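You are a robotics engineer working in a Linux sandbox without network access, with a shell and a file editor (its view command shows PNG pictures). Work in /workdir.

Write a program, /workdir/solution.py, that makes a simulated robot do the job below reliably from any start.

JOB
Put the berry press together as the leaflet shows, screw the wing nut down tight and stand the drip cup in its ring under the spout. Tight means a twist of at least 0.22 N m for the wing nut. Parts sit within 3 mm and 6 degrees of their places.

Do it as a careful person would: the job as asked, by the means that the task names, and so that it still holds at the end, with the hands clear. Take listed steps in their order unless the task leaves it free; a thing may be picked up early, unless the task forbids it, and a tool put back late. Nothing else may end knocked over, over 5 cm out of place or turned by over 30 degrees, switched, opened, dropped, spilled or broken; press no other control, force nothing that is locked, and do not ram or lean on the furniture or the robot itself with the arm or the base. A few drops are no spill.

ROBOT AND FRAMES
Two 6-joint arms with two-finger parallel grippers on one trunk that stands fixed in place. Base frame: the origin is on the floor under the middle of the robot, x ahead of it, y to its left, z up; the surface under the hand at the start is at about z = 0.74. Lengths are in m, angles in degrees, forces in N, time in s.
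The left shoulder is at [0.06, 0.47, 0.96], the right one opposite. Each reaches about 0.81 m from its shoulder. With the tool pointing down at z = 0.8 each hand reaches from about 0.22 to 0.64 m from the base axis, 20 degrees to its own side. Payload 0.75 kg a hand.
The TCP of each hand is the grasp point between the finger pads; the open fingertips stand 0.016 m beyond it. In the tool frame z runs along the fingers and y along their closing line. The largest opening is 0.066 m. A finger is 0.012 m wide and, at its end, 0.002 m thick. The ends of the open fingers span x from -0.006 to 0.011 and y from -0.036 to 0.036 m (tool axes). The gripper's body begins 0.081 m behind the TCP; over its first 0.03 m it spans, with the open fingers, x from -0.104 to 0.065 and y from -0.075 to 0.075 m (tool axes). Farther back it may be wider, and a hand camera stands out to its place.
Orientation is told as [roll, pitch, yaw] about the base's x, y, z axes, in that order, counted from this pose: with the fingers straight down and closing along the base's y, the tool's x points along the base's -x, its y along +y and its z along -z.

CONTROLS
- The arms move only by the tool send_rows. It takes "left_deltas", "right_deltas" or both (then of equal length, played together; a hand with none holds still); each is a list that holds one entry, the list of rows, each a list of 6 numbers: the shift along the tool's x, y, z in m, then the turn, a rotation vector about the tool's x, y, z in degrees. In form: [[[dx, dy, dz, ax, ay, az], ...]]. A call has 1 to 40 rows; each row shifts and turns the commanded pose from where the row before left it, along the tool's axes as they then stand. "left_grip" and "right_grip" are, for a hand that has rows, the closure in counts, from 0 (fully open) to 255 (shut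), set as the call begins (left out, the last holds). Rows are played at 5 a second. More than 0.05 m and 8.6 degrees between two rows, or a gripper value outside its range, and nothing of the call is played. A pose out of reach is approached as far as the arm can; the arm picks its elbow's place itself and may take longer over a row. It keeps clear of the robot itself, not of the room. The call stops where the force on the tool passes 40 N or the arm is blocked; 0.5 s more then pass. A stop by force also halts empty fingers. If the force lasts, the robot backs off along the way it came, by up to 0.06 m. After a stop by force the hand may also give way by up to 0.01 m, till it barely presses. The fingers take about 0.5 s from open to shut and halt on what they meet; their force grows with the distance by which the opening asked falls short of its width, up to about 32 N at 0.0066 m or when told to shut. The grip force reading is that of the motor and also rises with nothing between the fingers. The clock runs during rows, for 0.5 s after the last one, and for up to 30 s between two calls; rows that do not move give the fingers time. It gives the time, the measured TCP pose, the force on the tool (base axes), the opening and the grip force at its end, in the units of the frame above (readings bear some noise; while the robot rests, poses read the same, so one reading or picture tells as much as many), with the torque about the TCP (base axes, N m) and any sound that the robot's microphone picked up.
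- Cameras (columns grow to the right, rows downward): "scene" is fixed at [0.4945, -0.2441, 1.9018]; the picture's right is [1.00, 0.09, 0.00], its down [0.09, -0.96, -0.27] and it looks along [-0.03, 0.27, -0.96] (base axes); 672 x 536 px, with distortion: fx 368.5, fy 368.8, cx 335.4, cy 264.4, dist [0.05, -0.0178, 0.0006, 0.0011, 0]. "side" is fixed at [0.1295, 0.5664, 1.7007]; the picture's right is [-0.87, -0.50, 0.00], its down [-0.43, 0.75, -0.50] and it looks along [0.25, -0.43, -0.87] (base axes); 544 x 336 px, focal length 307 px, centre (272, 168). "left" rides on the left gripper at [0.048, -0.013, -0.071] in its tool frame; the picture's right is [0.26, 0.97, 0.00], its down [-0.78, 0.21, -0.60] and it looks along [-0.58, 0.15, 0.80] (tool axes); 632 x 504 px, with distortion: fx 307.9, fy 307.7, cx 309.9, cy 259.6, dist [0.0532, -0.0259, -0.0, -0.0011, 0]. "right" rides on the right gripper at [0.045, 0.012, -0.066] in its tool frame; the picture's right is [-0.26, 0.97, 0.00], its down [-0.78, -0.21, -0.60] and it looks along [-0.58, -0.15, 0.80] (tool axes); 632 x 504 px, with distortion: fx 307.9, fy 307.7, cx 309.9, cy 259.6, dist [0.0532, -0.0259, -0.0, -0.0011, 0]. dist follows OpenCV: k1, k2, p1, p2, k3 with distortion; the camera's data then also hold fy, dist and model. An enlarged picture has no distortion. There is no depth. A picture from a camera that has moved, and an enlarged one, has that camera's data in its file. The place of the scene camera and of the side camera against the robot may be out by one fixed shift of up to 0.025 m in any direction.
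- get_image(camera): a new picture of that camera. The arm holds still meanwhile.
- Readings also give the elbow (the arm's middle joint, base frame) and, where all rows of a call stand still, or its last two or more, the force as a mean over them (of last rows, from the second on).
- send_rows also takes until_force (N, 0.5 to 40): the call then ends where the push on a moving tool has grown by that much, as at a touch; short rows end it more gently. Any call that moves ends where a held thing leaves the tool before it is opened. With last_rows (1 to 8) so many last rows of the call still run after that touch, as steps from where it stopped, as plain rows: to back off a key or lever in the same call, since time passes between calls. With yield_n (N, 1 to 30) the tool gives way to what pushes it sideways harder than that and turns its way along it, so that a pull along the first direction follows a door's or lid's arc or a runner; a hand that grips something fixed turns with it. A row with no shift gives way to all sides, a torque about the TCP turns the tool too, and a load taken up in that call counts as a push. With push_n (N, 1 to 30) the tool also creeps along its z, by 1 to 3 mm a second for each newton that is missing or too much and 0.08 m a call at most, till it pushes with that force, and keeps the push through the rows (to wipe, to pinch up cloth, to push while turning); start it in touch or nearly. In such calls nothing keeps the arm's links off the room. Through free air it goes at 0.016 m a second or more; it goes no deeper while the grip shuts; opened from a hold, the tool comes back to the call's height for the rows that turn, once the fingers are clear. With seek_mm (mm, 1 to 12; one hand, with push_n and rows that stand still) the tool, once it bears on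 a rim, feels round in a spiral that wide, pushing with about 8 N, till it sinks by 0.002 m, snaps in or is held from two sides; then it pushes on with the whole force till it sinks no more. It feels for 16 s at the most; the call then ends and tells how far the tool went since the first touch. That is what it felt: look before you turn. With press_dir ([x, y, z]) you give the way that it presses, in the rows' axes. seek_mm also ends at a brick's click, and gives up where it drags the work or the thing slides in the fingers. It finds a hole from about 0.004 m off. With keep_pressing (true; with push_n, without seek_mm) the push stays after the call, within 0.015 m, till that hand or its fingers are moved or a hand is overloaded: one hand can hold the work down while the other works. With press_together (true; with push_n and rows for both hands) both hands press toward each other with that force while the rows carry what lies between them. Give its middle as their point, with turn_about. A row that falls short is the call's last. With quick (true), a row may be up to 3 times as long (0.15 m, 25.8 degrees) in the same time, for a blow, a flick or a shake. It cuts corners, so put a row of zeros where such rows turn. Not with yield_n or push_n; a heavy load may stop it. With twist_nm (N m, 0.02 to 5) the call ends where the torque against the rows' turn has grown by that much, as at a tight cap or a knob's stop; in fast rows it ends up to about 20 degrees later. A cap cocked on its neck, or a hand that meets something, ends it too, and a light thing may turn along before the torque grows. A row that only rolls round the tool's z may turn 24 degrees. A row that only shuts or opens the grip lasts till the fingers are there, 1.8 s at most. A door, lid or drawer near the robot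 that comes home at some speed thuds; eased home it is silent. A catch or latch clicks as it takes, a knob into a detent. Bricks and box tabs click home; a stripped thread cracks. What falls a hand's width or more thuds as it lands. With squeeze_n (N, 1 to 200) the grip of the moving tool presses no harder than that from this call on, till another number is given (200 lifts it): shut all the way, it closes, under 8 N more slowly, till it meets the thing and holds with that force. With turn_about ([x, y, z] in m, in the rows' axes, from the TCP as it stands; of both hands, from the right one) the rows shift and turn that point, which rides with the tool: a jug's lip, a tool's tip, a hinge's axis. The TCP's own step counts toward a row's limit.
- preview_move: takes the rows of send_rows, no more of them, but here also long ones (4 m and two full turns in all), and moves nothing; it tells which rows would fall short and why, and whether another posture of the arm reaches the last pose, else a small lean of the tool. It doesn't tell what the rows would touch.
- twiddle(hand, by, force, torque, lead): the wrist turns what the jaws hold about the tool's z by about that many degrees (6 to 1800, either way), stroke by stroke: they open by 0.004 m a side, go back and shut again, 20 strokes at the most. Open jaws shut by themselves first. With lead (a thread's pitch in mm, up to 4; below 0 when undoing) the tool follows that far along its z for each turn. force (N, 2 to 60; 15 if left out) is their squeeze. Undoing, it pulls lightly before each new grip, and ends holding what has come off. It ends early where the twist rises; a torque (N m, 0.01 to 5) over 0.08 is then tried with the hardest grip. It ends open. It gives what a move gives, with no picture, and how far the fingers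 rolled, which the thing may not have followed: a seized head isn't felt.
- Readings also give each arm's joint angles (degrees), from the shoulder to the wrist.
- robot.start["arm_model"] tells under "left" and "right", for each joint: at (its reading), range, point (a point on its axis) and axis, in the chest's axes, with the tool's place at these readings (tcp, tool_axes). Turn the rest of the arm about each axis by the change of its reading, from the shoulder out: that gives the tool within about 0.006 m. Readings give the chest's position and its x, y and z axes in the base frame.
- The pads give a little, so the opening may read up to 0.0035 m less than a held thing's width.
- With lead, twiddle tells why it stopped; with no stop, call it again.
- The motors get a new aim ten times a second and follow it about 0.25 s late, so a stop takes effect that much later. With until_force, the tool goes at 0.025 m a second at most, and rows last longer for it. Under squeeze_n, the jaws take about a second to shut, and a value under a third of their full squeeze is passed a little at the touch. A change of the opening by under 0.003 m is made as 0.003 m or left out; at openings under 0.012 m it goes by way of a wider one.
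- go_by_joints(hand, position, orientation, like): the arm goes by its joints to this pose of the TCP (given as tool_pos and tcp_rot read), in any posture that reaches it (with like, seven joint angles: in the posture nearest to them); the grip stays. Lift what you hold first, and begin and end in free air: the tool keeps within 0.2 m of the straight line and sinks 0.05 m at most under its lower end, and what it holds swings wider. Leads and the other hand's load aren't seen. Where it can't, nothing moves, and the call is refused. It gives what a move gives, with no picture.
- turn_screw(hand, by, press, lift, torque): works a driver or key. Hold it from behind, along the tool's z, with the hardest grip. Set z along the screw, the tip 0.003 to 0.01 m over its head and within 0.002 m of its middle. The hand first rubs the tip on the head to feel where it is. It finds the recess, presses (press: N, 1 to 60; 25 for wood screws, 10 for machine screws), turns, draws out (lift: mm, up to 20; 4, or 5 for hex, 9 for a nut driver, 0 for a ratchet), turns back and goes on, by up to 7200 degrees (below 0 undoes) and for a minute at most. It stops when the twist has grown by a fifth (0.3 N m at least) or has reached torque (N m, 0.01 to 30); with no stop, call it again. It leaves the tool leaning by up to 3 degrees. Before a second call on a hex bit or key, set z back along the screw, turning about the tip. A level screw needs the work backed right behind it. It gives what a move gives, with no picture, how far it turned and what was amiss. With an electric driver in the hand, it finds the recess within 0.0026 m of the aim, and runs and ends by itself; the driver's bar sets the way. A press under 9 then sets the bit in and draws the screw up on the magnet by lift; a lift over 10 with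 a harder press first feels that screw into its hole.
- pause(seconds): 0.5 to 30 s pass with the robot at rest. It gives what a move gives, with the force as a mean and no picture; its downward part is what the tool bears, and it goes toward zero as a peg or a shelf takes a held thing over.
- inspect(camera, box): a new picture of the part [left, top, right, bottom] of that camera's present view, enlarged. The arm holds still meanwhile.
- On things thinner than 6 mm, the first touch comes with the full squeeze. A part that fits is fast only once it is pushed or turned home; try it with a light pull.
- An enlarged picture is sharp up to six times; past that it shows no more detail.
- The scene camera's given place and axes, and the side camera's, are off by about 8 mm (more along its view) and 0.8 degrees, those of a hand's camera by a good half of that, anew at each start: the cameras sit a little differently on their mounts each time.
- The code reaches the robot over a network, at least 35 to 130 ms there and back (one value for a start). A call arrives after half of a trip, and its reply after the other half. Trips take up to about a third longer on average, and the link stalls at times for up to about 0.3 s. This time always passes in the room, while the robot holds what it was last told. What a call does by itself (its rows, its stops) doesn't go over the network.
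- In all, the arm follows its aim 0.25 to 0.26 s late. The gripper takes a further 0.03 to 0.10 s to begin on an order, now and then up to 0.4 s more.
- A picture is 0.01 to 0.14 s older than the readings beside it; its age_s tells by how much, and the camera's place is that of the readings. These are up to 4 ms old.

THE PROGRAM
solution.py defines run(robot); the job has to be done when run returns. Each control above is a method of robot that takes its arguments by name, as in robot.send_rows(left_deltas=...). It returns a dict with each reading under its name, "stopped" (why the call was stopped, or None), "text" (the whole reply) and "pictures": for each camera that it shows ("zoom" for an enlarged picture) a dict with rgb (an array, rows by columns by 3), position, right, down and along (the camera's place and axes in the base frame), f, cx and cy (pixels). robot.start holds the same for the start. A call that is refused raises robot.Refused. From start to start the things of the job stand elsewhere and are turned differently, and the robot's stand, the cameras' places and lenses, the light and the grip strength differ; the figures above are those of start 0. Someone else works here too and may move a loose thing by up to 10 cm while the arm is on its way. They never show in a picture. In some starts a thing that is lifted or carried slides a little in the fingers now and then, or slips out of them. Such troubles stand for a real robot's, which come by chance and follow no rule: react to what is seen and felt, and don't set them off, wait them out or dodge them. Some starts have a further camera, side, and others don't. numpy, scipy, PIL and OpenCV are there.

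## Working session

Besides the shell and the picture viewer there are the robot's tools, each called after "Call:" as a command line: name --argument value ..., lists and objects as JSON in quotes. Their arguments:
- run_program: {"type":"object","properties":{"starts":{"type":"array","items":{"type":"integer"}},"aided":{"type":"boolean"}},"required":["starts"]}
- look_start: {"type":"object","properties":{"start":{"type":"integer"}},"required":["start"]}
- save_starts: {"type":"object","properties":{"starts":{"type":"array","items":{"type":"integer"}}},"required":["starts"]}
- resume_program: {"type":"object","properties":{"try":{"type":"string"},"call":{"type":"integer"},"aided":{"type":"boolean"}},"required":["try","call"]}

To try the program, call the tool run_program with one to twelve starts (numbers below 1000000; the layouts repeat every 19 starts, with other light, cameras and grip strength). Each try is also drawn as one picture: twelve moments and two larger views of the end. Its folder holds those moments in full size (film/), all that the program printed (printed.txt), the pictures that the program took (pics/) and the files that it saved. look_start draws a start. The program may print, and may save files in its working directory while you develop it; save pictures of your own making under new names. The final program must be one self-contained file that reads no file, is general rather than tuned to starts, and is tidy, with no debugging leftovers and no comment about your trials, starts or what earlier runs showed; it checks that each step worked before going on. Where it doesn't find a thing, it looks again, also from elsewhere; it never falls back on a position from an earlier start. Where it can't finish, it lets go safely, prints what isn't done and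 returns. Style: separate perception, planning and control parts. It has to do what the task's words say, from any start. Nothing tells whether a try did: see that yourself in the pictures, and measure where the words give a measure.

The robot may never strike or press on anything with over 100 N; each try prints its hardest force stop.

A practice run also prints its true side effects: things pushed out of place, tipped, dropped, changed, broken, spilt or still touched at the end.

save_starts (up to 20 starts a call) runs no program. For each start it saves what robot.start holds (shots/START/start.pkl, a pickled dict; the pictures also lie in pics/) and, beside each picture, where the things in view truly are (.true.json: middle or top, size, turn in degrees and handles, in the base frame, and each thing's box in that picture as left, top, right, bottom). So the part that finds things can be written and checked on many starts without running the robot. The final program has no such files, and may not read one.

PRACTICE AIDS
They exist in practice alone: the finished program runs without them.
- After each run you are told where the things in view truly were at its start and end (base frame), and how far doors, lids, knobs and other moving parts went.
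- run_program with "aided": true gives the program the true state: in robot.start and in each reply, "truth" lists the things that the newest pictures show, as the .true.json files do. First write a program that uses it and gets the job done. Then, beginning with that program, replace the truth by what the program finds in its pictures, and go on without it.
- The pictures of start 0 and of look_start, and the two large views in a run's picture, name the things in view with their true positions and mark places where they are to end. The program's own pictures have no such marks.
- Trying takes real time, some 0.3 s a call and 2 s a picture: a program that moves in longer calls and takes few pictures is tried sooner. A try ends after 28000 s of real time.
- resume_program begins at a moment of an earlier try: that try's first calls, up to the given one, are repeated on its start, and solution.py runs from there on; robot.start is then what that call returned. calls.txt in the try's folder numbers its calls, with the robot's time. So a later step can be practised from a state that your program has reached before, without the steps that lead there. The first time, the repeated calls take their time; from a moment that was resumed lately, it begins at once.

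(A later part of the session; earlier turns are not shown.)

```bash
cd /workdir; cat src/30_vision.py src/32_mosaic.py src/35_calibration.py src/36_world.py
```

```text
# ======================================================================================
# Perception: pictures and model fitting
# ======================================================================================

# Colour classes after white balance: ranges of log(R/G), log(G/B) and of the brightness
# relative to the table top. The first two are corrected for the paling of bright colours.
COLOURS = {
    "red": ((0.50, 3.0), (-0.6, 0.7), (0.02, 1.4)),
    "wood": ((0.215, 0.50), (0.325, 0.85), (0.18, 2.2)),
    "tray": ((0.12, 0.26), (0.16, 0.35), (0.25, 1.2)),
    "brown": ((0.235, 0.65), (0.04, 0.37), (0.08, 1.0)),
    "brass": ((0.15, 0.70), (0.80, 4.0), (0.12, 2.0)),
    "pale": ((-0.10, 0.11), (-0.10, 0.20), (0.40, 3.0)),
    "paper": ((-0.10, 0.11), (-0.06, 0.20), (1.15, 3.0)),
    "steel": ((-0.12, 0.30), (-0.12, 0.30), (0.20, 3.0)),
    "black": ((-0.11, 0.13), (-0.11, 0.15), (0.0, 0.52)),
}
ORIENTATIONS = 8


def white_point(rgb):
    """Colour of the grey table top in a picture."""
    pixels = rgb[::3, ::3].reshape(-1, 3).astype(float) + 1
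    tint, level = np.diff(np.log(pixels), axis=1), pixels.mean(1)
    middle, lit = np.zeros(2), level > 0.42 * np.percentile(level, 97)
    for width in (0.2, 0.12, 0.07, 0.05):
        grey = lit & (np.abs(tint - middle).max(1) < width)
        if grey.sum() < 50:
            return np.full(3, np.percentile(level, 75))
        middle = np.median(tint[grey], axis=0)
    colour = np.exp(np.r_[0, np.cumsum(middle)])
    return colour / colour.mean() * np.percentile(level[grey], 40)


def exposed_white(rgb, tint):
    """The table's colour in a picture of a camera whose tint is known but whose exposure varies."""
    pixels = rgb[::3, ::3].reshape(-1, 3) / (tint / tint.mean()) + 1
    level = pixels.mean(1)
    grey = (np.abs(np.diff(np.log(pixels), axis=1)).max(1) < 0.06) & (level > 0.9 * level.mean())
    white = np.percentile(level[grey], 40) if grey.mean() > 0.03 else 1.55 * level.mean()
    return tint / tint.mean() * white


def colour_match(rgb, name):
    """How well white-balanced colours fit a class, from 0 to 1."""
    log, level = np.log(rgb + 0.03), (rgb[..., 0] + rgb[..., 1] + rgb[..., 2]) / 3
    gain = 0.7 + 0.55 * level
    values = (gain * (log[..., 0] - log[..., 1]), gain * (log[..., 1] - log[..., 2]), level)
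    match = 1.0
    for value, (low, high), soft in zip(values, COLOURS[name], (0.05, 0.07, 0.08)):
        match = match * np.clip(np.minimum(value - low, high - value) / soft + 0.5, 0, 1)
    return match


class View:
    """One picture with its camera. T takes the camera's axes to the base frame."""

    def __init__(self, picture, white, T=None, blur=0.7):
        self.raw = picture["rgb"]
        self.height, self.width = self.raw.shape[:2]
        self.rgb = cv2.GaussianBlur(self.raw.astype(np.float32) / np.float32(white), (0, 0), blur)
        self.focal = np.array([picture["f"], picture.get("fy", picture["f"])], float)
        self.centre = np.array([picture["cx"], picture["cy"]], float) - 0.5
        self.dist = np.array(picture.get("dist", np.zeros(5)), float)
        self.T = camera_frame(picture) if T is None else T
        self.usable = np.ones((self.height, self.width), bool)
        self._maps = {}

    @property
    def eye(self):
        return self.T[:3, 3]

    def depth(self, points):
        return (points - self.eye) @ self.T[:3, 2]

    def project(self, points):
        local = (np.asarray(points) - self.eye) @ self.T[:3, :3]
        depth = np.maximum(local[..., 2], 1e-4)
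        x, y = local[..., 0] / depth, local[..., 1] / depth
        k1, k2, p1, p2, k3 = self.dist
        r2 = np.minimum(x * x + y * y, 2.2)
        gain = 1 + r2 * (k1 + r2 * (k2 + r2 * k3))
        bent = np.stack([x * gain + 2 * p1 * x * y + p2 * (r2 + 2 * x * x),
                         y * gain + 2 * p2 * x * y + p1 * (r2 + 2 * y * y)], -1)
        return bent * self.focal + self.centre

    def rays(self, pixels):
        flat = (np.reshape(pixels, (-1, 1, 2)) - self.centre) / self.focal
        flat = cv2.undistortPoints(flat, np.eye(3), self.dist)[:, 0]
        return unit(np.c_[flat, np.ones(len(flat))] @ self.T[:3, :3].T)

    def at_height(self, pixels, z):
        rays = self.rays(pixels)
        return self.eye + rays * ((z - self.eye[2]) / np.minimum(rays[:, 2], -1e-3))[:, None]

    def scale(self, point):
        """Pixels per metre at a point."""
        return self.focal[0] / max(self.depth(point), 0.01)

    def shows(self, pixels, margin=2):
        u, v = np.rint(np.clip(np.moveaxis(pixels, -1, 0), -1e5, 1e5)).astype(int)
        inside = (u >= margin) & (v >= margin) & (u < self.width - margin) & (v < self.height - margin)
        return inside & self.usable[np.clip(v, 0, self.height - 1), np.clip(u, 0, self.width - 1)]

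    def sample(self, image, pixels):
        return cv2.remap(image, np.float32(pixels), None, cv2.INTER_LINEAR, borderMode=cv2.BORDER_REPLICATE)

    def window(self, point, half, resolution):
        """A small square view that looks straight at a point, and its pixels' places in this one."""
        R = turn_between(self.T[:3, 2], point - self.eye) @ self.T[:3, :3]
        size, focal = 2 * half + 1, resolution * np.linalg.norm(point - self.eye)
        line = (np.arange(2 * size) - size + 0.5) / (2 * focal)
        points = self.eye + np.dstack([*np.meshgrid(line, line), np.ones((2 * size, 2 * size))]) @ R.T
        pixels = np.float32(self.project(points))
        rgb, pixels = (cv2.resize(image, (size, size), interpolation=cv2.INTER_AREA)
                       for image in (self.sample(self.rgb, pixels), pixels))
        window = View(dict(rgb=rgb, f=focal, cx=size / 2, cy=size / 2), 1, frame(self.eye, R), blur=0.4)
        window.usable = self.shows(pixels)
        return window, pixels

    def outline(self, shape, T):
        """Mask of the pixels that the hulls of a shape's solids cover."""
        mask = np.zeros((self.height, self.width), np.uint8)
        for solid in shape.solids:
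            corners = apply(T, solid.corners)
            if self.depth(corners).min() > 0.01:
                cv2.fillConvexPoly(mask, cv2.convexHull(np.int32(self.project(corners).round())), 1)
        return mask > 0

    def colour_map(self, name):
        if name not in self._maps:
            self._maps[name] = colour_match(self.rgb, name).astype(np.float32)
        return self._maps[name]

    def edge_maps(self):
        """For each edge direction, how near each pixel is to such an edge (0 to 1)."""
        if "edges" not in self._maps:
            level = self.rgb.mean(2) + 0.08
            mix = np.float32([[1 / 3, 1 / 3, 1 / 3], [1, -1, 0], [0, 1, -1]])
            channels = self.rgb @ mix.T
            gx, gy = (cv2.Sobel(channels, cv2.CV_32F, i, 1 - i) / (4 * level[..., None]) for i in (1, 0))
            xx, xy, yy = (gx * gx).sum(2), (gx * gy).sum(2), (gy * gy).sum(2)
            size = np.sqrt(np.hypot(xx - yy, 2 * xy))
            strength = np.clip((size - 0.03) / (size + 0.05), 0, 1) * self.usable
            direction = np.arctan2(2 * xy, xx - yy)
            self._maps["edges"] = np.stack([
                cv2.GaussianBlur(strength * np.maximum(np.cos(direction - k * 2 * math.pi / ORIENTATIONS), 0) ** 2,
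                                 (0, 0), 1.0) for k in range(ORIENTATIONS)]).astype(np.float32)
        return self._maps["edges"]


def camera_frame(picture):
    axes = np.array([picture["right"], picture["down"], picture["along"]], float).T
    return frame(picture["position"], Rotation.from_matrix(axes).as_matrix())


class Contour:
    """The edge points of a shape that a view can see, with their normals in the picture.

    A normal points off the shape at an outline and toward the darker face at a crease.
    """

    def __init__(self, view, shape, T, others=(), most=400):
        eye = apply(inverse(T), view.eye)
        rows = shape.edges(eye)
        to_eye = unit(eye - rows[:, :3])
        facing = np.c_[(rows[:, 6:9] * to_eye).sum(1), (rows[:, 9:12] * to_eye).sum(1)]
        light = np.c_[rows[:, 6:9] @ T[2, :3], rows[:, 9:12] @ T[2, :3]]
        crease = facing.min(1) > 0.06
        keep = (facing.max(1) > 0.06) & ~(crease & (np.abs(light[:, 0] - light[:, 1]) < 0.45))
        keep &= np.abs((rows[:, 3:6] * to_eye).sum(1)) < 0.97
        self.possible = max(keep.sum(), 1)
        world = apply(T, rows[:, :3])
        keep &= (view.depth(world) > 0.01) & view.shows(view.project(world), 4)
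        index = np.flatnonzero(keep)
        lifted = apply(T, rows[index, :3] + 0.35 * MM * (rows[index, 6:9] + rows[index, 9:12] + to_eye[index]))
        for solid, place in ((shape, T), *others):
            back = inverse(place)
            clear = ~solid.blocks_view(apply(back, lifted), apply(back, view.eye))
            index, lifted = index[clear], lifted[clear]
        self.seen = len(index)
        if len(index) > most:
            index = index[np.linspace(0, len(index) - 1, most).astype(int)]
        rows, facing, light, self.crease = rows[index], facing[index], light[index], crease[index]
        first = np.where(self.crease, light[:, 0] > light[:, 1], facing[:, 0] > facing[:, 1])
        own = np.where(first[:, None], rows[:, 6:9], rows[:, 9:12])
        other = np.where(first[:, None], rows[:, 9:12], rows[:, 6:9])
        self.on_top = np.where(first, light[:, 0], light[:, 1]) > 0.8
        self.colours = [(name, rows[:, 12] == k) for k, name in enumerate(shape.colours)]
        self.local, self.points = rows[:, :3], apply(T, rows[:, :3])
        self.pixels = view.project(self.points)
        tangent = unit(view.project(apply(T, self.local + 1e-4 * rows[:, 3:6])) - self.pixels)
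        self.normals = np.c_[-tangent[:, 1], tangent[:, 0]]
        off_face = unit(other - own * (own * other).sum(1)[:, None])
        outward = view.project(apply(T, self.local + 1e-4 * off_face)) - self.pixels
        self.normals *= np.where((outward * self.normals).sum(1) < 0, -1, 1)[:, None]

    def __len__(self):
        return len(self.points)

    def jacobian(self, view, origin):
        """Motion of each point along its normal, in pixels, per step of the shape."""
        rate = np.stack([((view.project(self.points + 1e-5 * axis) - self.pixels) * self.normals).sum(1)
                         for axis in np.eye(3)], 1) / 1e-5
        return np.c_[rate, np.cross(self.points - origin, rate)]

    def candidates(self, view, reach):
        """Offsets and weights of the picture's edges along each normal."""
        steps = np.arange(-reach - 4, reach + 5)
        line = self.pixels[:, None] + steps[:, None] * self.normals[:, None]
        across = 1.3 * np.c_[-self.normals[:, 1], self.normals[:, 0]][:, None]
        rgb = sum(view.sample(view.rgb, line + side * across) for side in (-1, 0, 1)) / 3
        change, mean = rgb[:, 2:] - rgb[:, :-2], (rgb[:, 2:] + rgb[:, :-2]) / 2 + 0.06
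        level = mean.mean(2)
        darker = -change.mean(2) / level
        tint = np.linalg.norm(change + darker[..., None] * mean, axis=2) / level
        size = np.hypot(darker, 2.5 * tint)
        before, here, after = size[:, 1:-3], size[:, 2:-2], size[:, 3:-1]
        match = np.zeros(rgb.shape[:2])
        for name, chosen in self.colours:
            match[chosen] = colour_match(rgb[chosen], name)
        inner, outer = np.maximum(match[:, :-6], match[:, 1:-5]), np.maximum(match[:, 5:-1], match[:, 6:])
        wrong_way = np.where(darker[:, 2:-2] < 0, outer, 0) * np.where(self.crease | self.on_top, 0.85, 0.2)[:, None]
        weight = np.clip((here - 0.02) / (here + 0.05), 0, 1) * (0.15 + 0.85 * inner) * (1 - wrong_way)
        weight *= np.where(self.crease[:, None], 0.3 + 0.7 * outer, 1 - 0.3 * outer)
        weight *= (here > before) & (here >= after) & view.shows(line[:, 3:-3])
        offset = steps[3:-3] + 0.5 * (after - before) / np.maximum(2 * here - before - after, 1e-6)
        best = np.argsort(-weight, axis=1)[:, :3 + reach // 4]
        return np.take_along_axis(offset, best, 1), np.take_along_axis(weight, best, 1)


class Fit:
    """Result of fitting a shape to a picture."""

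    def __init__(self, T, cov, quality=0.0, seen=0.0):
        self.T, self.cov, self.quality, self.seen = T, cov, quality, seen
        self.merit = quality * min(1.0, 0.4 + 0.8 * seen)

    def sigma(self):
        return np.sqrt(np.diag(self.cov))


def best_step(J, offsets, weights, cov, mean, reach):
    """Random search for the step that puts the most contour points on edges."""
    random = np.random.default_rng(0)
    grid = np.arange(-reach - 1, reach + 2)
    information, middle, width = np.linalg.inv(cov), mean, cov
    best = np.zeros(6)
    for blur in (0.3 * reach, 0.2 * reach, 0.13 * reach, 0.08 * reach):
        table = (weights[..., None] * np.exp(-0.5 * ((grid - offsets[..., None]) / max(blur, 1.0)) ** 2)).max(1)
        table[:, [0, -1]] = 0
        steps = np.vstack([best, middle + random.standard_normal((500, 6)) @ np.linalg.cholesky(width).T])
        cells = np.clip(np.rint(steps @ J.T) + reach + 1, 0, len(grid) - 1).astype(int)
        away = steps - mean
        score = table[np.arange(len(J)), cells].mean(1) - 0.003 * ((away @ information) * away).sum(1)
        elite = steps[np.argsort(-score)[:30]]
        best, middle, width = elite[0], elite[:10].mean(0), np.cov(elite.T) + 0.01 * cov
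    return best


def refine(view, shape, T, cov, others=(), start=None, reach=None):
    """Fits a shape's edges to the picture, given a prior pose T and its covariance."""
    prior, information = T, np.linalg.inv(cov)
    T = T if start is None else start
    fit = Fit(T, cov)
    for stage, widths in enumerate(((2.5, 1.8), (1.8, 1.3, 1.0), (1.0, 0.8, 0.8))):
        contour = Contour(view, shape, T, others, 200 if stage == 0 else 400)
        if len(contour) < 12:
            return Fit(prior, cov)
        J, mean = contour.jacobian(view, T[:3, 3]), step_between(T, prior)
        doubt = np.percentile(np.sqrt(((J @ cov) * J).sum(1)), 80)
        span = int(np.clip(2.5 * doubt if reach is None else reach, 4, 30)) if stage == 0 else 4
        offsets, weights = contour.candidates(view, span)
        step = np.zeros(6)
        if span > 4:
            narrowed = cov * min(1.0, (span / (2.5 * doubt)) ** 2)
            step = best_step(J, offsets, weights, narrowed, mean if start is None else step, span)
        trust = min(1.0, 50 / len(contour)) / 0.5 ** 2
        for width in widths:
            support = weights * np.exp(-0.5 * ((offsets - (J @ step)[:, None]) / width) ** 2)
            target = np.take_along_axis(offsets, support.argmax(1)[:, None], 1)[:, 0]
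            weighted = J.T * (support.max(1) * trust)
            total = weighted @ J + information
            step = np.linalg.solve(total, weighted @ target + information @ mean)
        T = moved(T, step)
        found = (weights * (np.abs(offsets - (J @ step)[:, None]) < 1.2)).max(1)
        fit = Fit(T, np.linalg.inv(total), np.minimum(found / 0.4, 1).mean(), contour.seen / contour.possible)
    return fit


def slide_search(view, shape, poses, radius, others=(), worth=None, resolution=550):
    """Slides the contour of each pose over the picture; returns (score, pose) pairs, best first.

    The poses lie close together and slide level. worth weighs the picture's pixels.
    """
    middle = np.mean([apply(T, shape.middle) for T in poses], axis=0)
    reach, half = int(radius * resolution) + 1, int((radius + 1.3 * shape.radius) * resolution) + 8
    window, source = view.window(middle, half, resolution)
    weight = 1.0 if worth is None else view.sample(worth, source)
    size = (2 * reach + 1,) * 2
    edges, colours = (sliding_window_view(maps, size, axis=(1, 2)) for maps in (
        window.edge_maps(), np.stack([window.colour_map(name) * weight for name in shape.colours])))
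    remoteness = 0.03 * (np.square(np.indices(size) - reach)).sum(0) / reach ** 2
    results = []
    for T in poses:
        contour = Contour(window, shape, T, others, 64)
        if len(contour) < 12:
            continue

        def at(offset):
            corner = np.rint(contour.pixels + offset * contour.normals).astype(int) - reach
            return np.clip(corner, 0, window.width - size[0]).T[::-1]

        bins = np.rint(np.arctan2(*contour.normals.T[::-1]) * ORIENTATIONS / math.pi).astype(int) % ORIENTATIONS
        kinds = np.argmax([chosen for _, chosen in contour.colours], axis=0)
        inside, outside = colours[(kinds, *at(-1.3))], colours[(kinds, *at(2.2))]
        outside[~contour.crease] = 1 - outside[~contour.crease]
        edge = edges[(bins, *at(0))]
        score = (0.2 * edge + inside * (0.8 * edge + 0.25 * outside)).mean(0)
        score *= min(1.0, 0.5 + 0.7 * contour.seen / contour.possible)
        row, column = np.unravel_index(np.argmax(score - remoteness), size)
        point = apply(T, shape.middle)
        place = window.at_height(window.project(point) + [column - reach, row - reach], point[2])[0]
        results.append((score[row, column], shifted(T, place - point)))
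    return sorted(results, key=lambda pair: -pair[0])
def overhead_picture(wide, tiles, scale=1250):
    """Joins enlarged pictures of the scene camera into one that looks straight down on the table."""
    whole = View(wide, np.ones(3))
    eye, size = whole.eye, np.array([1.7, 0.8]) * scale
    width, height = size.astype(int)
    picture = dict(rgb=np.zeros((height, width, 3), np.uint8), position=eye, right=-Y, down=-X, along=-Z,
                   f=scale * (eye[2] - TABLE_Z), cx=(0.85 - eye[1]) * scale, cy=(0.92 - eye[0]) * scale)
    grid = np.stack(np.meshgrid(np.arange(4.5, width, 10), np.arange(4.5, height, 10)), -1)
    table = View(picture, np.ones(3)).at_height(grid, TABLE_Z).reshape(*grid.shape[:2], 3)

    def pixels_in(view):
        return cv2.resize(np.float32(view.project(table)), (width, height), interpolation=cv2.INTER_LINEAR)

    base = whole.sample(np.float32(whole.raw), pixels_in(whole))
    total, weights = base * 1e-3, np.full((height, width), 1e-3, np.float32)
    for tile in tiles:
        view = View(tile, np.ones(3))
        u, v = cv2.split(pixels_in(view))
        weight = np.clip(np.minimum(np.minimum(u, view.width - 1 - u), np.minimum(v, view.height - 1 - v)), 0, 20)
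        x, y, w, h = cv2.boundingRect(np.uint8(weight > 0))
        if min(w, h) > 20:
            part = np.s_[y:y + h, x:x + w]
            rgb = view.sample(np.float32(view.raw), np.dstack([u[part], v[part]]))
            gain = np.median(((base[part] + 2) / (rgb + 2))[::4, ::4][weight[part][::4, ::4] > 0], axis=0)
            total[part] += rgb * gain * weight[part][..., None]
            weights[part] += weight[part]
    picture["rgb"] = np.uint8(np.clip(total / weights[..., None], 0, 255))
    return picture
class Calibration:
    """Kalman filter for the errors of the joints' readings and of the scene camera's place.

    Its state also holds the pose of the press, which serves as the common landmark.
    """

    PARTS = {"left": slice(0, 6), "right": slice(6, 12), "scene": slice(12, 18), "press": slice(18, 24)}
    UNMODELLED = (1.5 * MM, 0.45 * DEG)

    def __init__(self, scene, press):
        self.offsets = {hand: np.zeros(6) for hand in HANDS}
        self.scene, self.press = scene, press
        joints = np.diag((np.array([1.2, 1.2, 1.2, 2.5, 2.0, 1.5]) * DEG) ** 2)
        self.cov = block_diag(joints, joints, spread(15 * MM, 1 * DEG),
                              spread((40 * MM, 40 * MM, 1 * MM), (0.05 * DEG, 0.05 * DEG, 6 * DEG)))

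    def sensitivity(self, arm, T, own):
        """How a body at T seems to move, seen from an arm or the scene camera, per error of the state."""
        H = np.zeros((6, 24))
        if arm is None:
            name, origin, J = "scene", self.scene[:3, 3], np.eye(6)
        else:
            name, origin, J = arm.name, arm.pose[:3, 3], arm.kin.jacobian(arm.q)
        H[:, self.PARTS[name]] = -lever(T[:3, 3] - origin) @ J
        if own is None:
            H[:, self.PARTS["press"]] = np.eye(6)
        return H

    def doubt(self, arm, T, own=None):
        """Covariance of the apparent pose of the press, or of another body whose own covariance is given."""
        H = self.sensitivity(arm, T, own)
        cov = H @ self.cov @ H.T + (0 if own is None else own)
        if arm is None:
            return cov + spread(0.3 * MM, 0.2 * DEG)
        return cov + spread_about(T, arm.pose[:3, 3], spread(*self.UNMODELLED))

    def learn(self, arm, fit, T, own=None):
        """Takes in a fit that had T and its doubt() as the prior."""
        prior = self.doubt(arm, T, own)
        gain = self.cov @ self.sensitivity(arm, T, own).T @ np.linalg.inv(prior)
        change = gain @ step_between(T, fit.T)
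        self.cov = self.cov - gain @ (prior - fit.cov) @ gain.T
        for hand in HANDS:
            self.offsets[hand] = self.offsets[hand] + change[self.PARTS[hand]]
        self.scene = moved(self.scene, change[self.PARTS["scene"]])
        self.press = moved(self.press, change[self.PARTS["press"]])
class Item:
    """A thing on the table: a fixture, or a part if it has a kind.

    A placed part is built in. A fresh one has been measured from close by.
    """

    def __init__(self, shape, T, kind=None):
        self.shape, self.T, self.kind = shape, T, kind
        self.placed = False
        self.fresh = False

    @property
    def middle(self):
        return apply(self.T, self.shape.middle)

    def distance(self, points):
        return self.shape.distance(apply(inverse(self.T), points))


class World:
    """What is known of the things on the table."""

    def __init__(self, calibration):
        self.calibration = calibration
        self.fixtures, self.parts = [], []
        self.press_item = Item(PRESS_BULK, calibration.press)

    @property
    def press(self):
        return self.calibration.press

    def items(self, without=()):
        self.press_item.T = self.press
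        return [item for item in [self.press_item] + self.fixtures + self.parts if item not in without]

    def sights(self, without=()):
        """Shapes and poses of what may hide something."""
        return [(item.shape, item.T) for item in self.items(without)]

    def ground(self, points, slabs_only=False):
        """Height of the table, or of a low fixture on it, under each point."""
        levels = TABLE_Z + np.arange(0.5, 22) * MM
        probes = np.repeat(np.array(points, float)[..., None, :], len(levels), axis=-2)
        probes[..., 2] = levels
        inside = np.any([solid.distance(apply(inverse(item.T), probes)) < 0 for item in self.items(self.parts)
                         for solid in item.shape.solids[:1 if slabs_only else None]], axis=0)
        return TABLE_Z + (inside * np.arange(1, len(levels) + 1)).max(-1) * MM

    def rest(self, kind, T, eye):
        """The pose moved along the line of sight onto the ground, and tipped as the ground demands."""
        for _ in range(2):
            points, middle = apply(T, kind.points), apply(T, kind.shape.middle)
            if kind is STAVE or kind is WASHER:
                lowest = points[points[:, 2] < points[:, 2].min() + 3 * MM]
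                gaps = lowest[:, 2] - np.percentile(self.ground(lowest, kind is STAVE), 65 if kind is STAVE else 95)
            else:
                gaps, arms = points[:, 2] - self.ground(points), np.c_[np.ones(len(points)), (points - middle)[:, :2]]
                plane = linprog([1, 0, 0], -arms, gaps, bounds=[(None, None), (-0.4, 0.4), (-0.4, 0.4)]).x
                T, gaps = turned_about(T, middle, [plane[2], -plane[1], 0]), gaps + arms[:, 1:] @ plane[1:]
            T = shifted(T, (middle - eye) / (eye[2] - middle[2]) * gaps.min())
        return T

    def misfit(self, kind, T):
        """How far a part that rests on the table or a slab seems to float over it, by errors of measuring."""
        points = apply(T, kind.points)
        lowest = points[points[:, 2] < points[:, 2].min() + 3 * MM]
        gap = lowest[:, 2].min() - np.percentile(self.ground(lowest, slabs_only=True), 65)
        return gap if abs(gap) < 5 * MM else 0.0

    def props_up(self, kind, T):
        """Whether anything stands near enough to the raised part of a leaning body to bear it."""
        points = apply(T, kind.points)
        points = points[points[:, 2] > points[:, 2].min() + 7 * MM]
        return any(item.distance(points).min() < 6 * MM for item in self.items())
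```

```bash
cd /workdir; cat src/37_detect.py src/38_eyes.py src/40_goals.py
```

```text
ON_TABLE = spread((5 * MM, 5 * MM, 1 * MM), (0.1 * DEG, 0.1 * DEG, 2 * DEG))


def find_press(view):
    """A first calibration from the press in the overhead view, or None."""
    mask = cv2.morphologyEx(np.uint8(view.colour_map("red") > 0.5), cv2.MORPH_OPEN, np.ones((5, 5)))
    _, _, stats, middles = cv2.connectedComponentsWithStats(mask)
    for k in np.argsort(-stats[1:, 4])[:2] + 1:
        place = view.at_height(middles[k], TABLE_Z + DISH_FLOOR)[0] - DISH_FLOOR * Z
        poses = [upright(place, yaw * DEG) for yaw in range(0, 360, 6)]
        for _, T in slide_search(view, PRESS, poses, 25 * MM, resolution=400)[:1]:
            calibration = Calibration(view.T, T)
            fit = refine(view, PRESS, T, calibration.doubt(None, T), reach=10)
            if fit.quality > 0.55:
                calibration.learn(None, fit, T)
                return calibration
    return None


def find_fixtures(view, world):
    """Finds the two trays beside the press and the leaflet behind it. The trays level the scene camera."""
    calibration, found = world.calibration, []
    for shape, places in ((RACK, [(-0.3, 0)]), (TRAY, [(0.33, 0)]), (LEAFLET, [(-0.22, 0.27), (0, 0.27), (0.22, 0.27)])):
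        view.T, hits = calibration.scene, []
        for x, y in places:
            poses = [world.press @ upright([x, y, 0], yaw * DEG) for yaw in range(-21, 22, 3)]
            hits += slide_search(view, shape, poses, 130 * MM, resolution=300)[:1]
        for _, T in sorted(hits, key=lambda pair: -pair[0])[:1]:
            fit = refine(view, shape, T, calibration.doubt(None, T, ON_TABLE), reach=14)
            if fit.quality > 0.45:
                found.append((shape, inverse(view.T) @ fit.T))
                if shape is not LEAFLET:
                    calibration.learn(None, fit, T, ON_TABLE)
    view.T = calibration.scene
    for shape, seen in found:
        T = view.T @ seen
        world.fixtures.append(Item(shape, upright([*T[:2, 3], TABLE_Z], heading(T))))


def fit_resting(view, world, kind, T, others, worth):
    """Refines a rough pose of a part on the table, and rates how well it explains the picture."""
    lying = T[2, 2] < 0.9
    for again in range(2):
        start = world.rest(kind, T, view.eye)
        slope = 7 * DEG if lying else 1 * DEG + 0.3 * angle_between(start[:3, 2], Z)
        cov = spread_about(start, start[:3, 3] if lying else apply(start, kind.shape.middle),
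                           spread((3 * MM, 3 * MM, 1.5 * MM), (slope, slope, 6 * DEG)))
        fit = refine(view, kind.shape, start, cov, others)
        T = fit.T
        if fit.merit < 0.35:
            break
        if kind is HOOP and not again:
            turns = [T @ upright((0, 0, 0), yaw * DEG) for yaw in range(0, 180, 3)]
            T = slide_search(view, LUGS, turns, 0, resolution=1000)[0][1]
    contour = Contour(view, kind.shape, fit.T, others, 100)
    if len(contour) < 12:
        return Fit(T, cov)
    fit.merit *= min(1.0, 0.15 + view.sample(worth, (contour.pixels - 3 * contour.normals)[None]).mean())
    if kind is STAVE:
        beyond = (contour.pixels + 4 * contour.normals)[None]
        outside = view.sample(np.uint8(view.outline(kind.shape, fit.T)), beyond) == 0
        spill = view.sample(view.colour_map(kind.colour), beyond) * (view.sample(worth, beyond) > 0.9)
        fit.merit *= 1 - 0.6 * spill[outside].sum() / (outside.sum() + 1)
        if 0.12 < fit.T[2, 2] < 0.9 and not world.props_up(kind, fit.T):
            fit.merit *= 0.8
    inside = np.min([item.distance(apply(fit.T, kind.points)) for item in world.items()], axis=0) < -1.5 * MM
    fit.merit *= 1 - min(0.5, 2 * inside.mean())
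    return fit


def detect(view, world, kind, lying=False, least=0.5):
    """Adds to the world the parts of a kind that it lacks and that the view shows."""
    worth = np.ones((view.height, view.width), np.float32)
    for item in world.items():
        if item.kind or item.shape in (PRESS_BULK, LEAFLET):
            worth[view.outline(item.shape, item.T)] = 0.0 if item.kind is kind else 0.45
    cell = float(np.clip(4 * MM * (view.eye[2] - TABLE_Z) / kind.height, 25 * MM, 110 * MM))
    cells = [np.array([x, y, TABLE_Z]) for x in np.arange(0.16 + cell, 0.8 + cell, 1.8 * cell)
             for y in np.arange(-0.8 + cell, 0.8 + cell, 1.8 * cell)]
    hunches = {}
    while sum(part.kind is kind for part in world.parts) < kind.count:
        others, fresh = world.sights(), cv2.integral(view.colour_map(kind.colour) * (worth > 0.9))
        for k, place in enumerate(cells):
            if k not in hunches:
                hunches[k] = [fit_resting(view, world, kind, T, others, worth)
                              for T in rough_poses(view, kind, place, cell, lying, worth, fresh)]
        best = max(itertools.chain(*hunches.values()), key=lambda fit: fit.merit, default=None)
        if best is None or best.merit < least:
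            return
        part = Item(kind.shape, best.T, kind)
        part.merit = best.merit  #D
        world.parts.append(part)
        worth[view.outline(part.shape, part.T)] = 0
        hunches = {k: fits for k, fits in hunches.items()
                   if all(np.linalg.norm(apply(fit.T, kind.shape.middle) - part.middle) > 55 * MM for fit in fits)}


def rough_poses(view, kind, place, cell, lying, worth, fresh):
    """Likely poses of a kind near a place. fresh sums up the unexplained pixels of its colour."""
    middle = place + Z * kind.height / 2
    pixel, scale = view.project(middle), view.scale(middle)
    (u0, v0), (u1, v1) = (np.clip(pixel + side * cell * scale, 0, (view.width, view.height)).astype(int)
                          for side in (-1, 1))
    if view.depth(middle) < 0.05 or fresh[v1, u1] - fresh[v0, u1] - fresh[v1, u0] + fresh[v0, u0] < 1e-4 * scale ** 2:
        return []
    found = []
    for postures in kind.postures if lying else kind.postures[:1]:
        poses = [frame(place - R @ kind.shape.middle * [1, 1, 0] + Z * (4 * MM - (kind.shape.corners @ R[2]).min()), R)
                 for R in postures]
        found += slide_search(view, kind.shape, poses, cell, worth=worth)[:3 if kind is STAVE else 1]
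    bar = max([0.25] + [0.75 * score for score, _ in found])
    return [T for score, T in found if score > bar]


def detect_all(view, world):
    """Looks for all missing parts: first those that are plain to see, then the doubtful ones."""
    for kind in (PLATE, SIEVE, CUP, SPACER, WASHER, NUT, HOOP, STAVE):
        detect(view, world, kind, least=0.66 if kind is STAVE else 0.5)
    detect(view, world, STAVE, lying=True, least=0.42)
class Eyes:
    """Takes pictures and keeps the world up to date."""

    def __init__(self, robot):
        self.robot, self.world = robot, None
        self.tints, self.mounts, self.scene_given = {}, {}, None

    def overhead(self):
        """A sharp view of the whole table, joined from enlarged pictures of the scene camera."""
        wide = self.robot.get_image(camera="scene")["pictures"]["scene"]
        whole = View(wide, 1)
        pixels = whole.project(np.array(list(itertools.product((0.18, 0.84), (-0.8, 0.8), (TABLE_Z, TABLE_Z + 0.08)))))
        full = np.array([whole.width, whole.height])
        size = full // 3.5
        low, high = np.clip(pixels.min(0), 0, full - size), np.clip(pixels.max(0), size, full)
        counts = np.ceil((high - low - 8) / (size - 8)).astype(int)
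        corners = itertools.product(*(np.linspace(low[k], high[k] - size[k], counts[k]) for k in range(2)))
        tiles = [self.robot.inspect(camera="scene", box=[int(value) for value in (*corner, *(corner + size))])
                 ["pictures"]["zoom"] for corner in np.floor(list(corners))]
        picture = overhead_picture(wide, tiles)
        return View(picture, white_point(picture["rgb"][250:750, 400:1700]))

    def survey(self):
        """Finds the press and the fixtures at first, and every time the parts that are not yet in place."""
        view = self.overhead()
        if self.world is None:
            calibration = find_press(view)
            if calibration is None:
                raise Trouble("the press is not to be seen")
            self.world = World(calibration)
        if not self.world.fixtures:
            find_fixtures(view, self.world)
        view.T = self.world.calibration.scene
        self.world.parts = [part for part in self.world.parts if part.placed]
        detect_all(view, self.world)
        snap("survey", view, [(item.shape, item.T) for item in self.world.fixtures + self.world.parts])  #D

    def hand_view(self, arm):
        picture = self.robot.get_image(camera=arm.name)["pictures"][arm.name]
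        if arm.name not in self.tints:
            self.tints[arm.name] = white_point(self.robot.start["pictures"][arm.name]["rgb"])
        return View(picture, exposed_white(picture["rgb"], self.tints[arm.name]), arm.pose @ arm.camera)

    def hiding(self, arm, without=()):
        """What may hide something from a hand's camera."""
        own = [(fingers(round(arm.opening / MM)), arm.pose)]
        if arm.held is not None and arm.held not in without:
            own.append((arm.held.shape, arm.pose @ inverse(arm.grasp)))
        return own + self.world.sights([*without, arm.held])

    def learn_mount(self, arm, view):
        """Corrects the place of a hand's camera by where it sees the open fingers."""
        if arm.name not in self.mounts:
            self.mounts[arm.name] = arm.camera, Fit(np.eye(4), spread_about(np.eye(4), arm.camera[:3, 3],
                                                                           spread(4 * MM, 0.5 * DEG)))
        given, best = self.mounts[arm.name]
        view.T, shape = given, fingers(round(arm.opening / MM))
        cov = spread_about(np.eye(4), given[:3, 3], spread(4 * MM, 0.5 * DEG))
        fit = refine(view, shape, np.eye(4), cov, start=refine(view, shape, np.eye(4), cov, reach=30).T, reach=12)
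        log("mount", arm.name, round(fit.quality, 2), rs(step_between(np.eye(4), fit.T)))  #D
        if fit.quality > max(0.6, best.quality):
            self.mounts[arm.name] = given, fit
            arm.camera = inverse(fit.T) @ given
        view.T = arm.pose @ arm.camera

    def see_press(self, arm, view, radius=0.0):
        """The press as it appears to this arm now."""
        T, others = self.world.press, self.hiding(arm, [self.world.press_item])
        cov, start = self.world.calibration.doubt(arm, T), T
        if radius:
            for _, start in slide_search(view, PRESS, [T], radius, others, resolution=400):
                start = refine(view, PRESS, T, cov, others, start, reach=25).T
        fit = refine(view, PRESS, T, cov, others, start)
        log("press", round(fit.quality, 2), round(fit.seen, 2), rs(step_between(T, fit.T)), r1(fit.sigma()[:3], d=2))  #D
        return fit

    def calibrate(self, arm):
        """Learns the arm's errors from a look at the press."""
        view = self.hand_view(arm)
        self.learn_mount(arm, view)
        fit = self.see_press(arm, view, 45 * MM)
        snap("calibrate", view, [(PRESS, fit.T)], self.hiding(arm, [self.world.press_item]))  #D
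        if fit.quality > 0.5:
            self.world.calibration.learn(arm, fit, self.world.press)
        return fit.quality > 0.5

    def see_item(self, arm, view, item):
        """The best fit of a thing on the table near where it is thought to be."""
        others, guesses = self.hiding(arm, [item]), [item.T]
        if item.fresh:
            shift, slope, radius = 1.5 * MM, 1.5 * DEG, 6 * MM
        else:
            shift, slope, radius = 4 * MM, 1 * DEG + min(6 * DEG, 0.5 * angle_between(item.T[:3, 2], Z)), 18 * MM
            guesses += self.other_leans(item)
        fits = []
        for guess in guesses:
            own = spread_about(guess, apply(guess, item.shape.middle), spread(shift, (slope, slope, 4 * DEG)))
            cov = self.world.calibration.doubt(arm, guess, own)
            for _, start in slide_search(view, item.shape, [guess], radius, others, resolution=600):
                fit = refine(view, item.shape, guess, cov, others, start, reach=6 * MM * view.scale(item.middle))
                fits.append(refine(view, item.shape, guess, cov, others, fit.T, reach=5))
        return max(fits, key=lambda fit: fit.merit, default=Fit(item.T, None))

    def other_leans(self, item):
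        """Poses that the scene camera can hardly tell from the one it gave."""
        up, eye = item.T[:3, 2], self.world.calibration.scene[:3, 3]
        lean = angle_between(up, Z)
        if item.kind is None or lean < 8 * DEG:
            return []
        leans = np.array([45, 60, 75, 90]) * DEG if lean > 30 * DEG else [0.0]
        return [self.world.rest(item.kind, turned_about(item.T, item.middle, unit(np.cross(Z, up)) * (other - lean)), eye)
                for other in leans]

    def see_part(self, arm, part, neighbours=False):
        """Measures a loose part from close by, and if asked the things round it."""
        view = self.hand_view(arm)
        keep("part", view=view, pose=arm.pose, T=part.T, kind=part.kind.name, truth=DBG["truth"]) if DBG.get("keep") else 0  #D
        fit = self.see_item(arm, view, part)
        log("see", part.kind.name, round(fit.quality, 2), round(fit.seen, 2), rs(step_between(part.T, fit.T)))  #D
        snap(f"see {fit.quality:.2f}", view, [(part.shape, fit.T)], self.hiding(arm, [part]))  #D
        if fit.merit < 0.45:
            raise Lost(f"the {part.kind.name} is not where it was")
        part.T, part.fresh = fit.T, True
        for item in self.world.fixtures + self.world.parts if neighbours else ():
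            if item is not part and not item.placed and item.distance(part.middle[None])[0] < 90 * MM:
                fit = self.see_item(arm, view, item)
                if fit.quality > 0.6 and fit.seen > (0.5 if item.kind else 0.2):
                    item.T = fit.T

    def see_held(self, arm, view):
        """Measures how the part sits in the fingers."""
        part, T = arm.held, arm.pose @ inverse(arm.grasp)
        own = spread((2.5 * MM, 1 * MM, 2.5 * MM), (2.5 * DEG, 5 * DEG, 2 * DEG), arm.pose[:3, :3])
        cov, others = spread_about(T, apply(arm.pose, PAD), own), self.hiding(arm, [part])
        fit = refine(view, part.shape, T, cov, others)
        fit = refine(view, part.shape, T, cov, others, fit.T, reach=6)
        log("held", round(fit.quality, 2), round(fit.seen, 2), rs(step_between(inverse(arm.grasp), inverse(arm.pose) @ fit.T)), r1(fit.sigma()[:3], d=2))  #D
        if fit.quality > 0.45:
            arm.grasp = inverse(fit.T) @ arm.pose
        return fit.quality > 0.45
# ======================================================================================
# Planning: where the parts go
# ======================================================================================

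class Goal:
    """A place for a part: its seat, and the height over the seat at which it first meets a rim.

    way lists poses from free air to the seat; aside shifts the first, for a seat under something.
    """

    def __init__(self, name, kind, seat, entry=0.0, aside=(0, 0, 0), hover=22 * MM):
        self.name, self.kind, self.seat, self.entry = name, kind, seat, entry
        self.aside = np.asarray(aside, float)
        self.rises = [self.aside + Z * (entry + hover), Z * (entry + 7 * MM), Z * entry / 2, Z * 0]
        self.turns, self.part = kind.turns, None


def leaflet_goals(press):
    """The steps of the leaflet, in order. The goals within one step may be met in any order."""
    def on_spindle(name, kind, height):
        return Goal(name, kind, press @ upright((0, 0, height)), SPINDLE_TOP - height)

    pockets = [Goal(f"stave {k + 1}", STAVE, press @ upright((0, 0, 0), k * math.pi / 4)
                    @ upright((POCKET_RADIUS, 0, DISH_FLOOR)), POCKET_TOP - DISH_FLOOR) for k in range(8)]
    nut = Goal("wing nut", NUT, press @ upright((0, 0, SPINDLE_TOP)))
    nut.turns = WASHER.turns
    hub = DISH_FLOOR + SIEVE.height
    stack = hub + PLATE.height + 11 * MM * np.arange(3)
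    return [[on_spindle("sieve disc", SIEVE, DISH_FLOOR)],
            pockets,
            [Goal("hoop", HOOP, press @ upright((0, 0, DISH_FLOOR + SHOULDER)), STAVE.height - SHOULDER,
                  hover=SPINDLE_TOP - DISH_FLOOR - STAVE.height + 15 * MM)],
            [on_spindle("press plate", PLATE, hub)],
            [on_spindle("lower spacer block", SPACER, stack[0])],
            [on_spindle("upper spacer block", SPACER, stack[1])],
            [on_spindle("thrust washer", WASHER, stack[2])],
            [nut],
            [Goal("drip cup", CUP, press @ upright((RING_X, 0, BOARD_TOP)), 5 * MM, press[:3, 0] * 22 * MM, 25 * MM)]]
```

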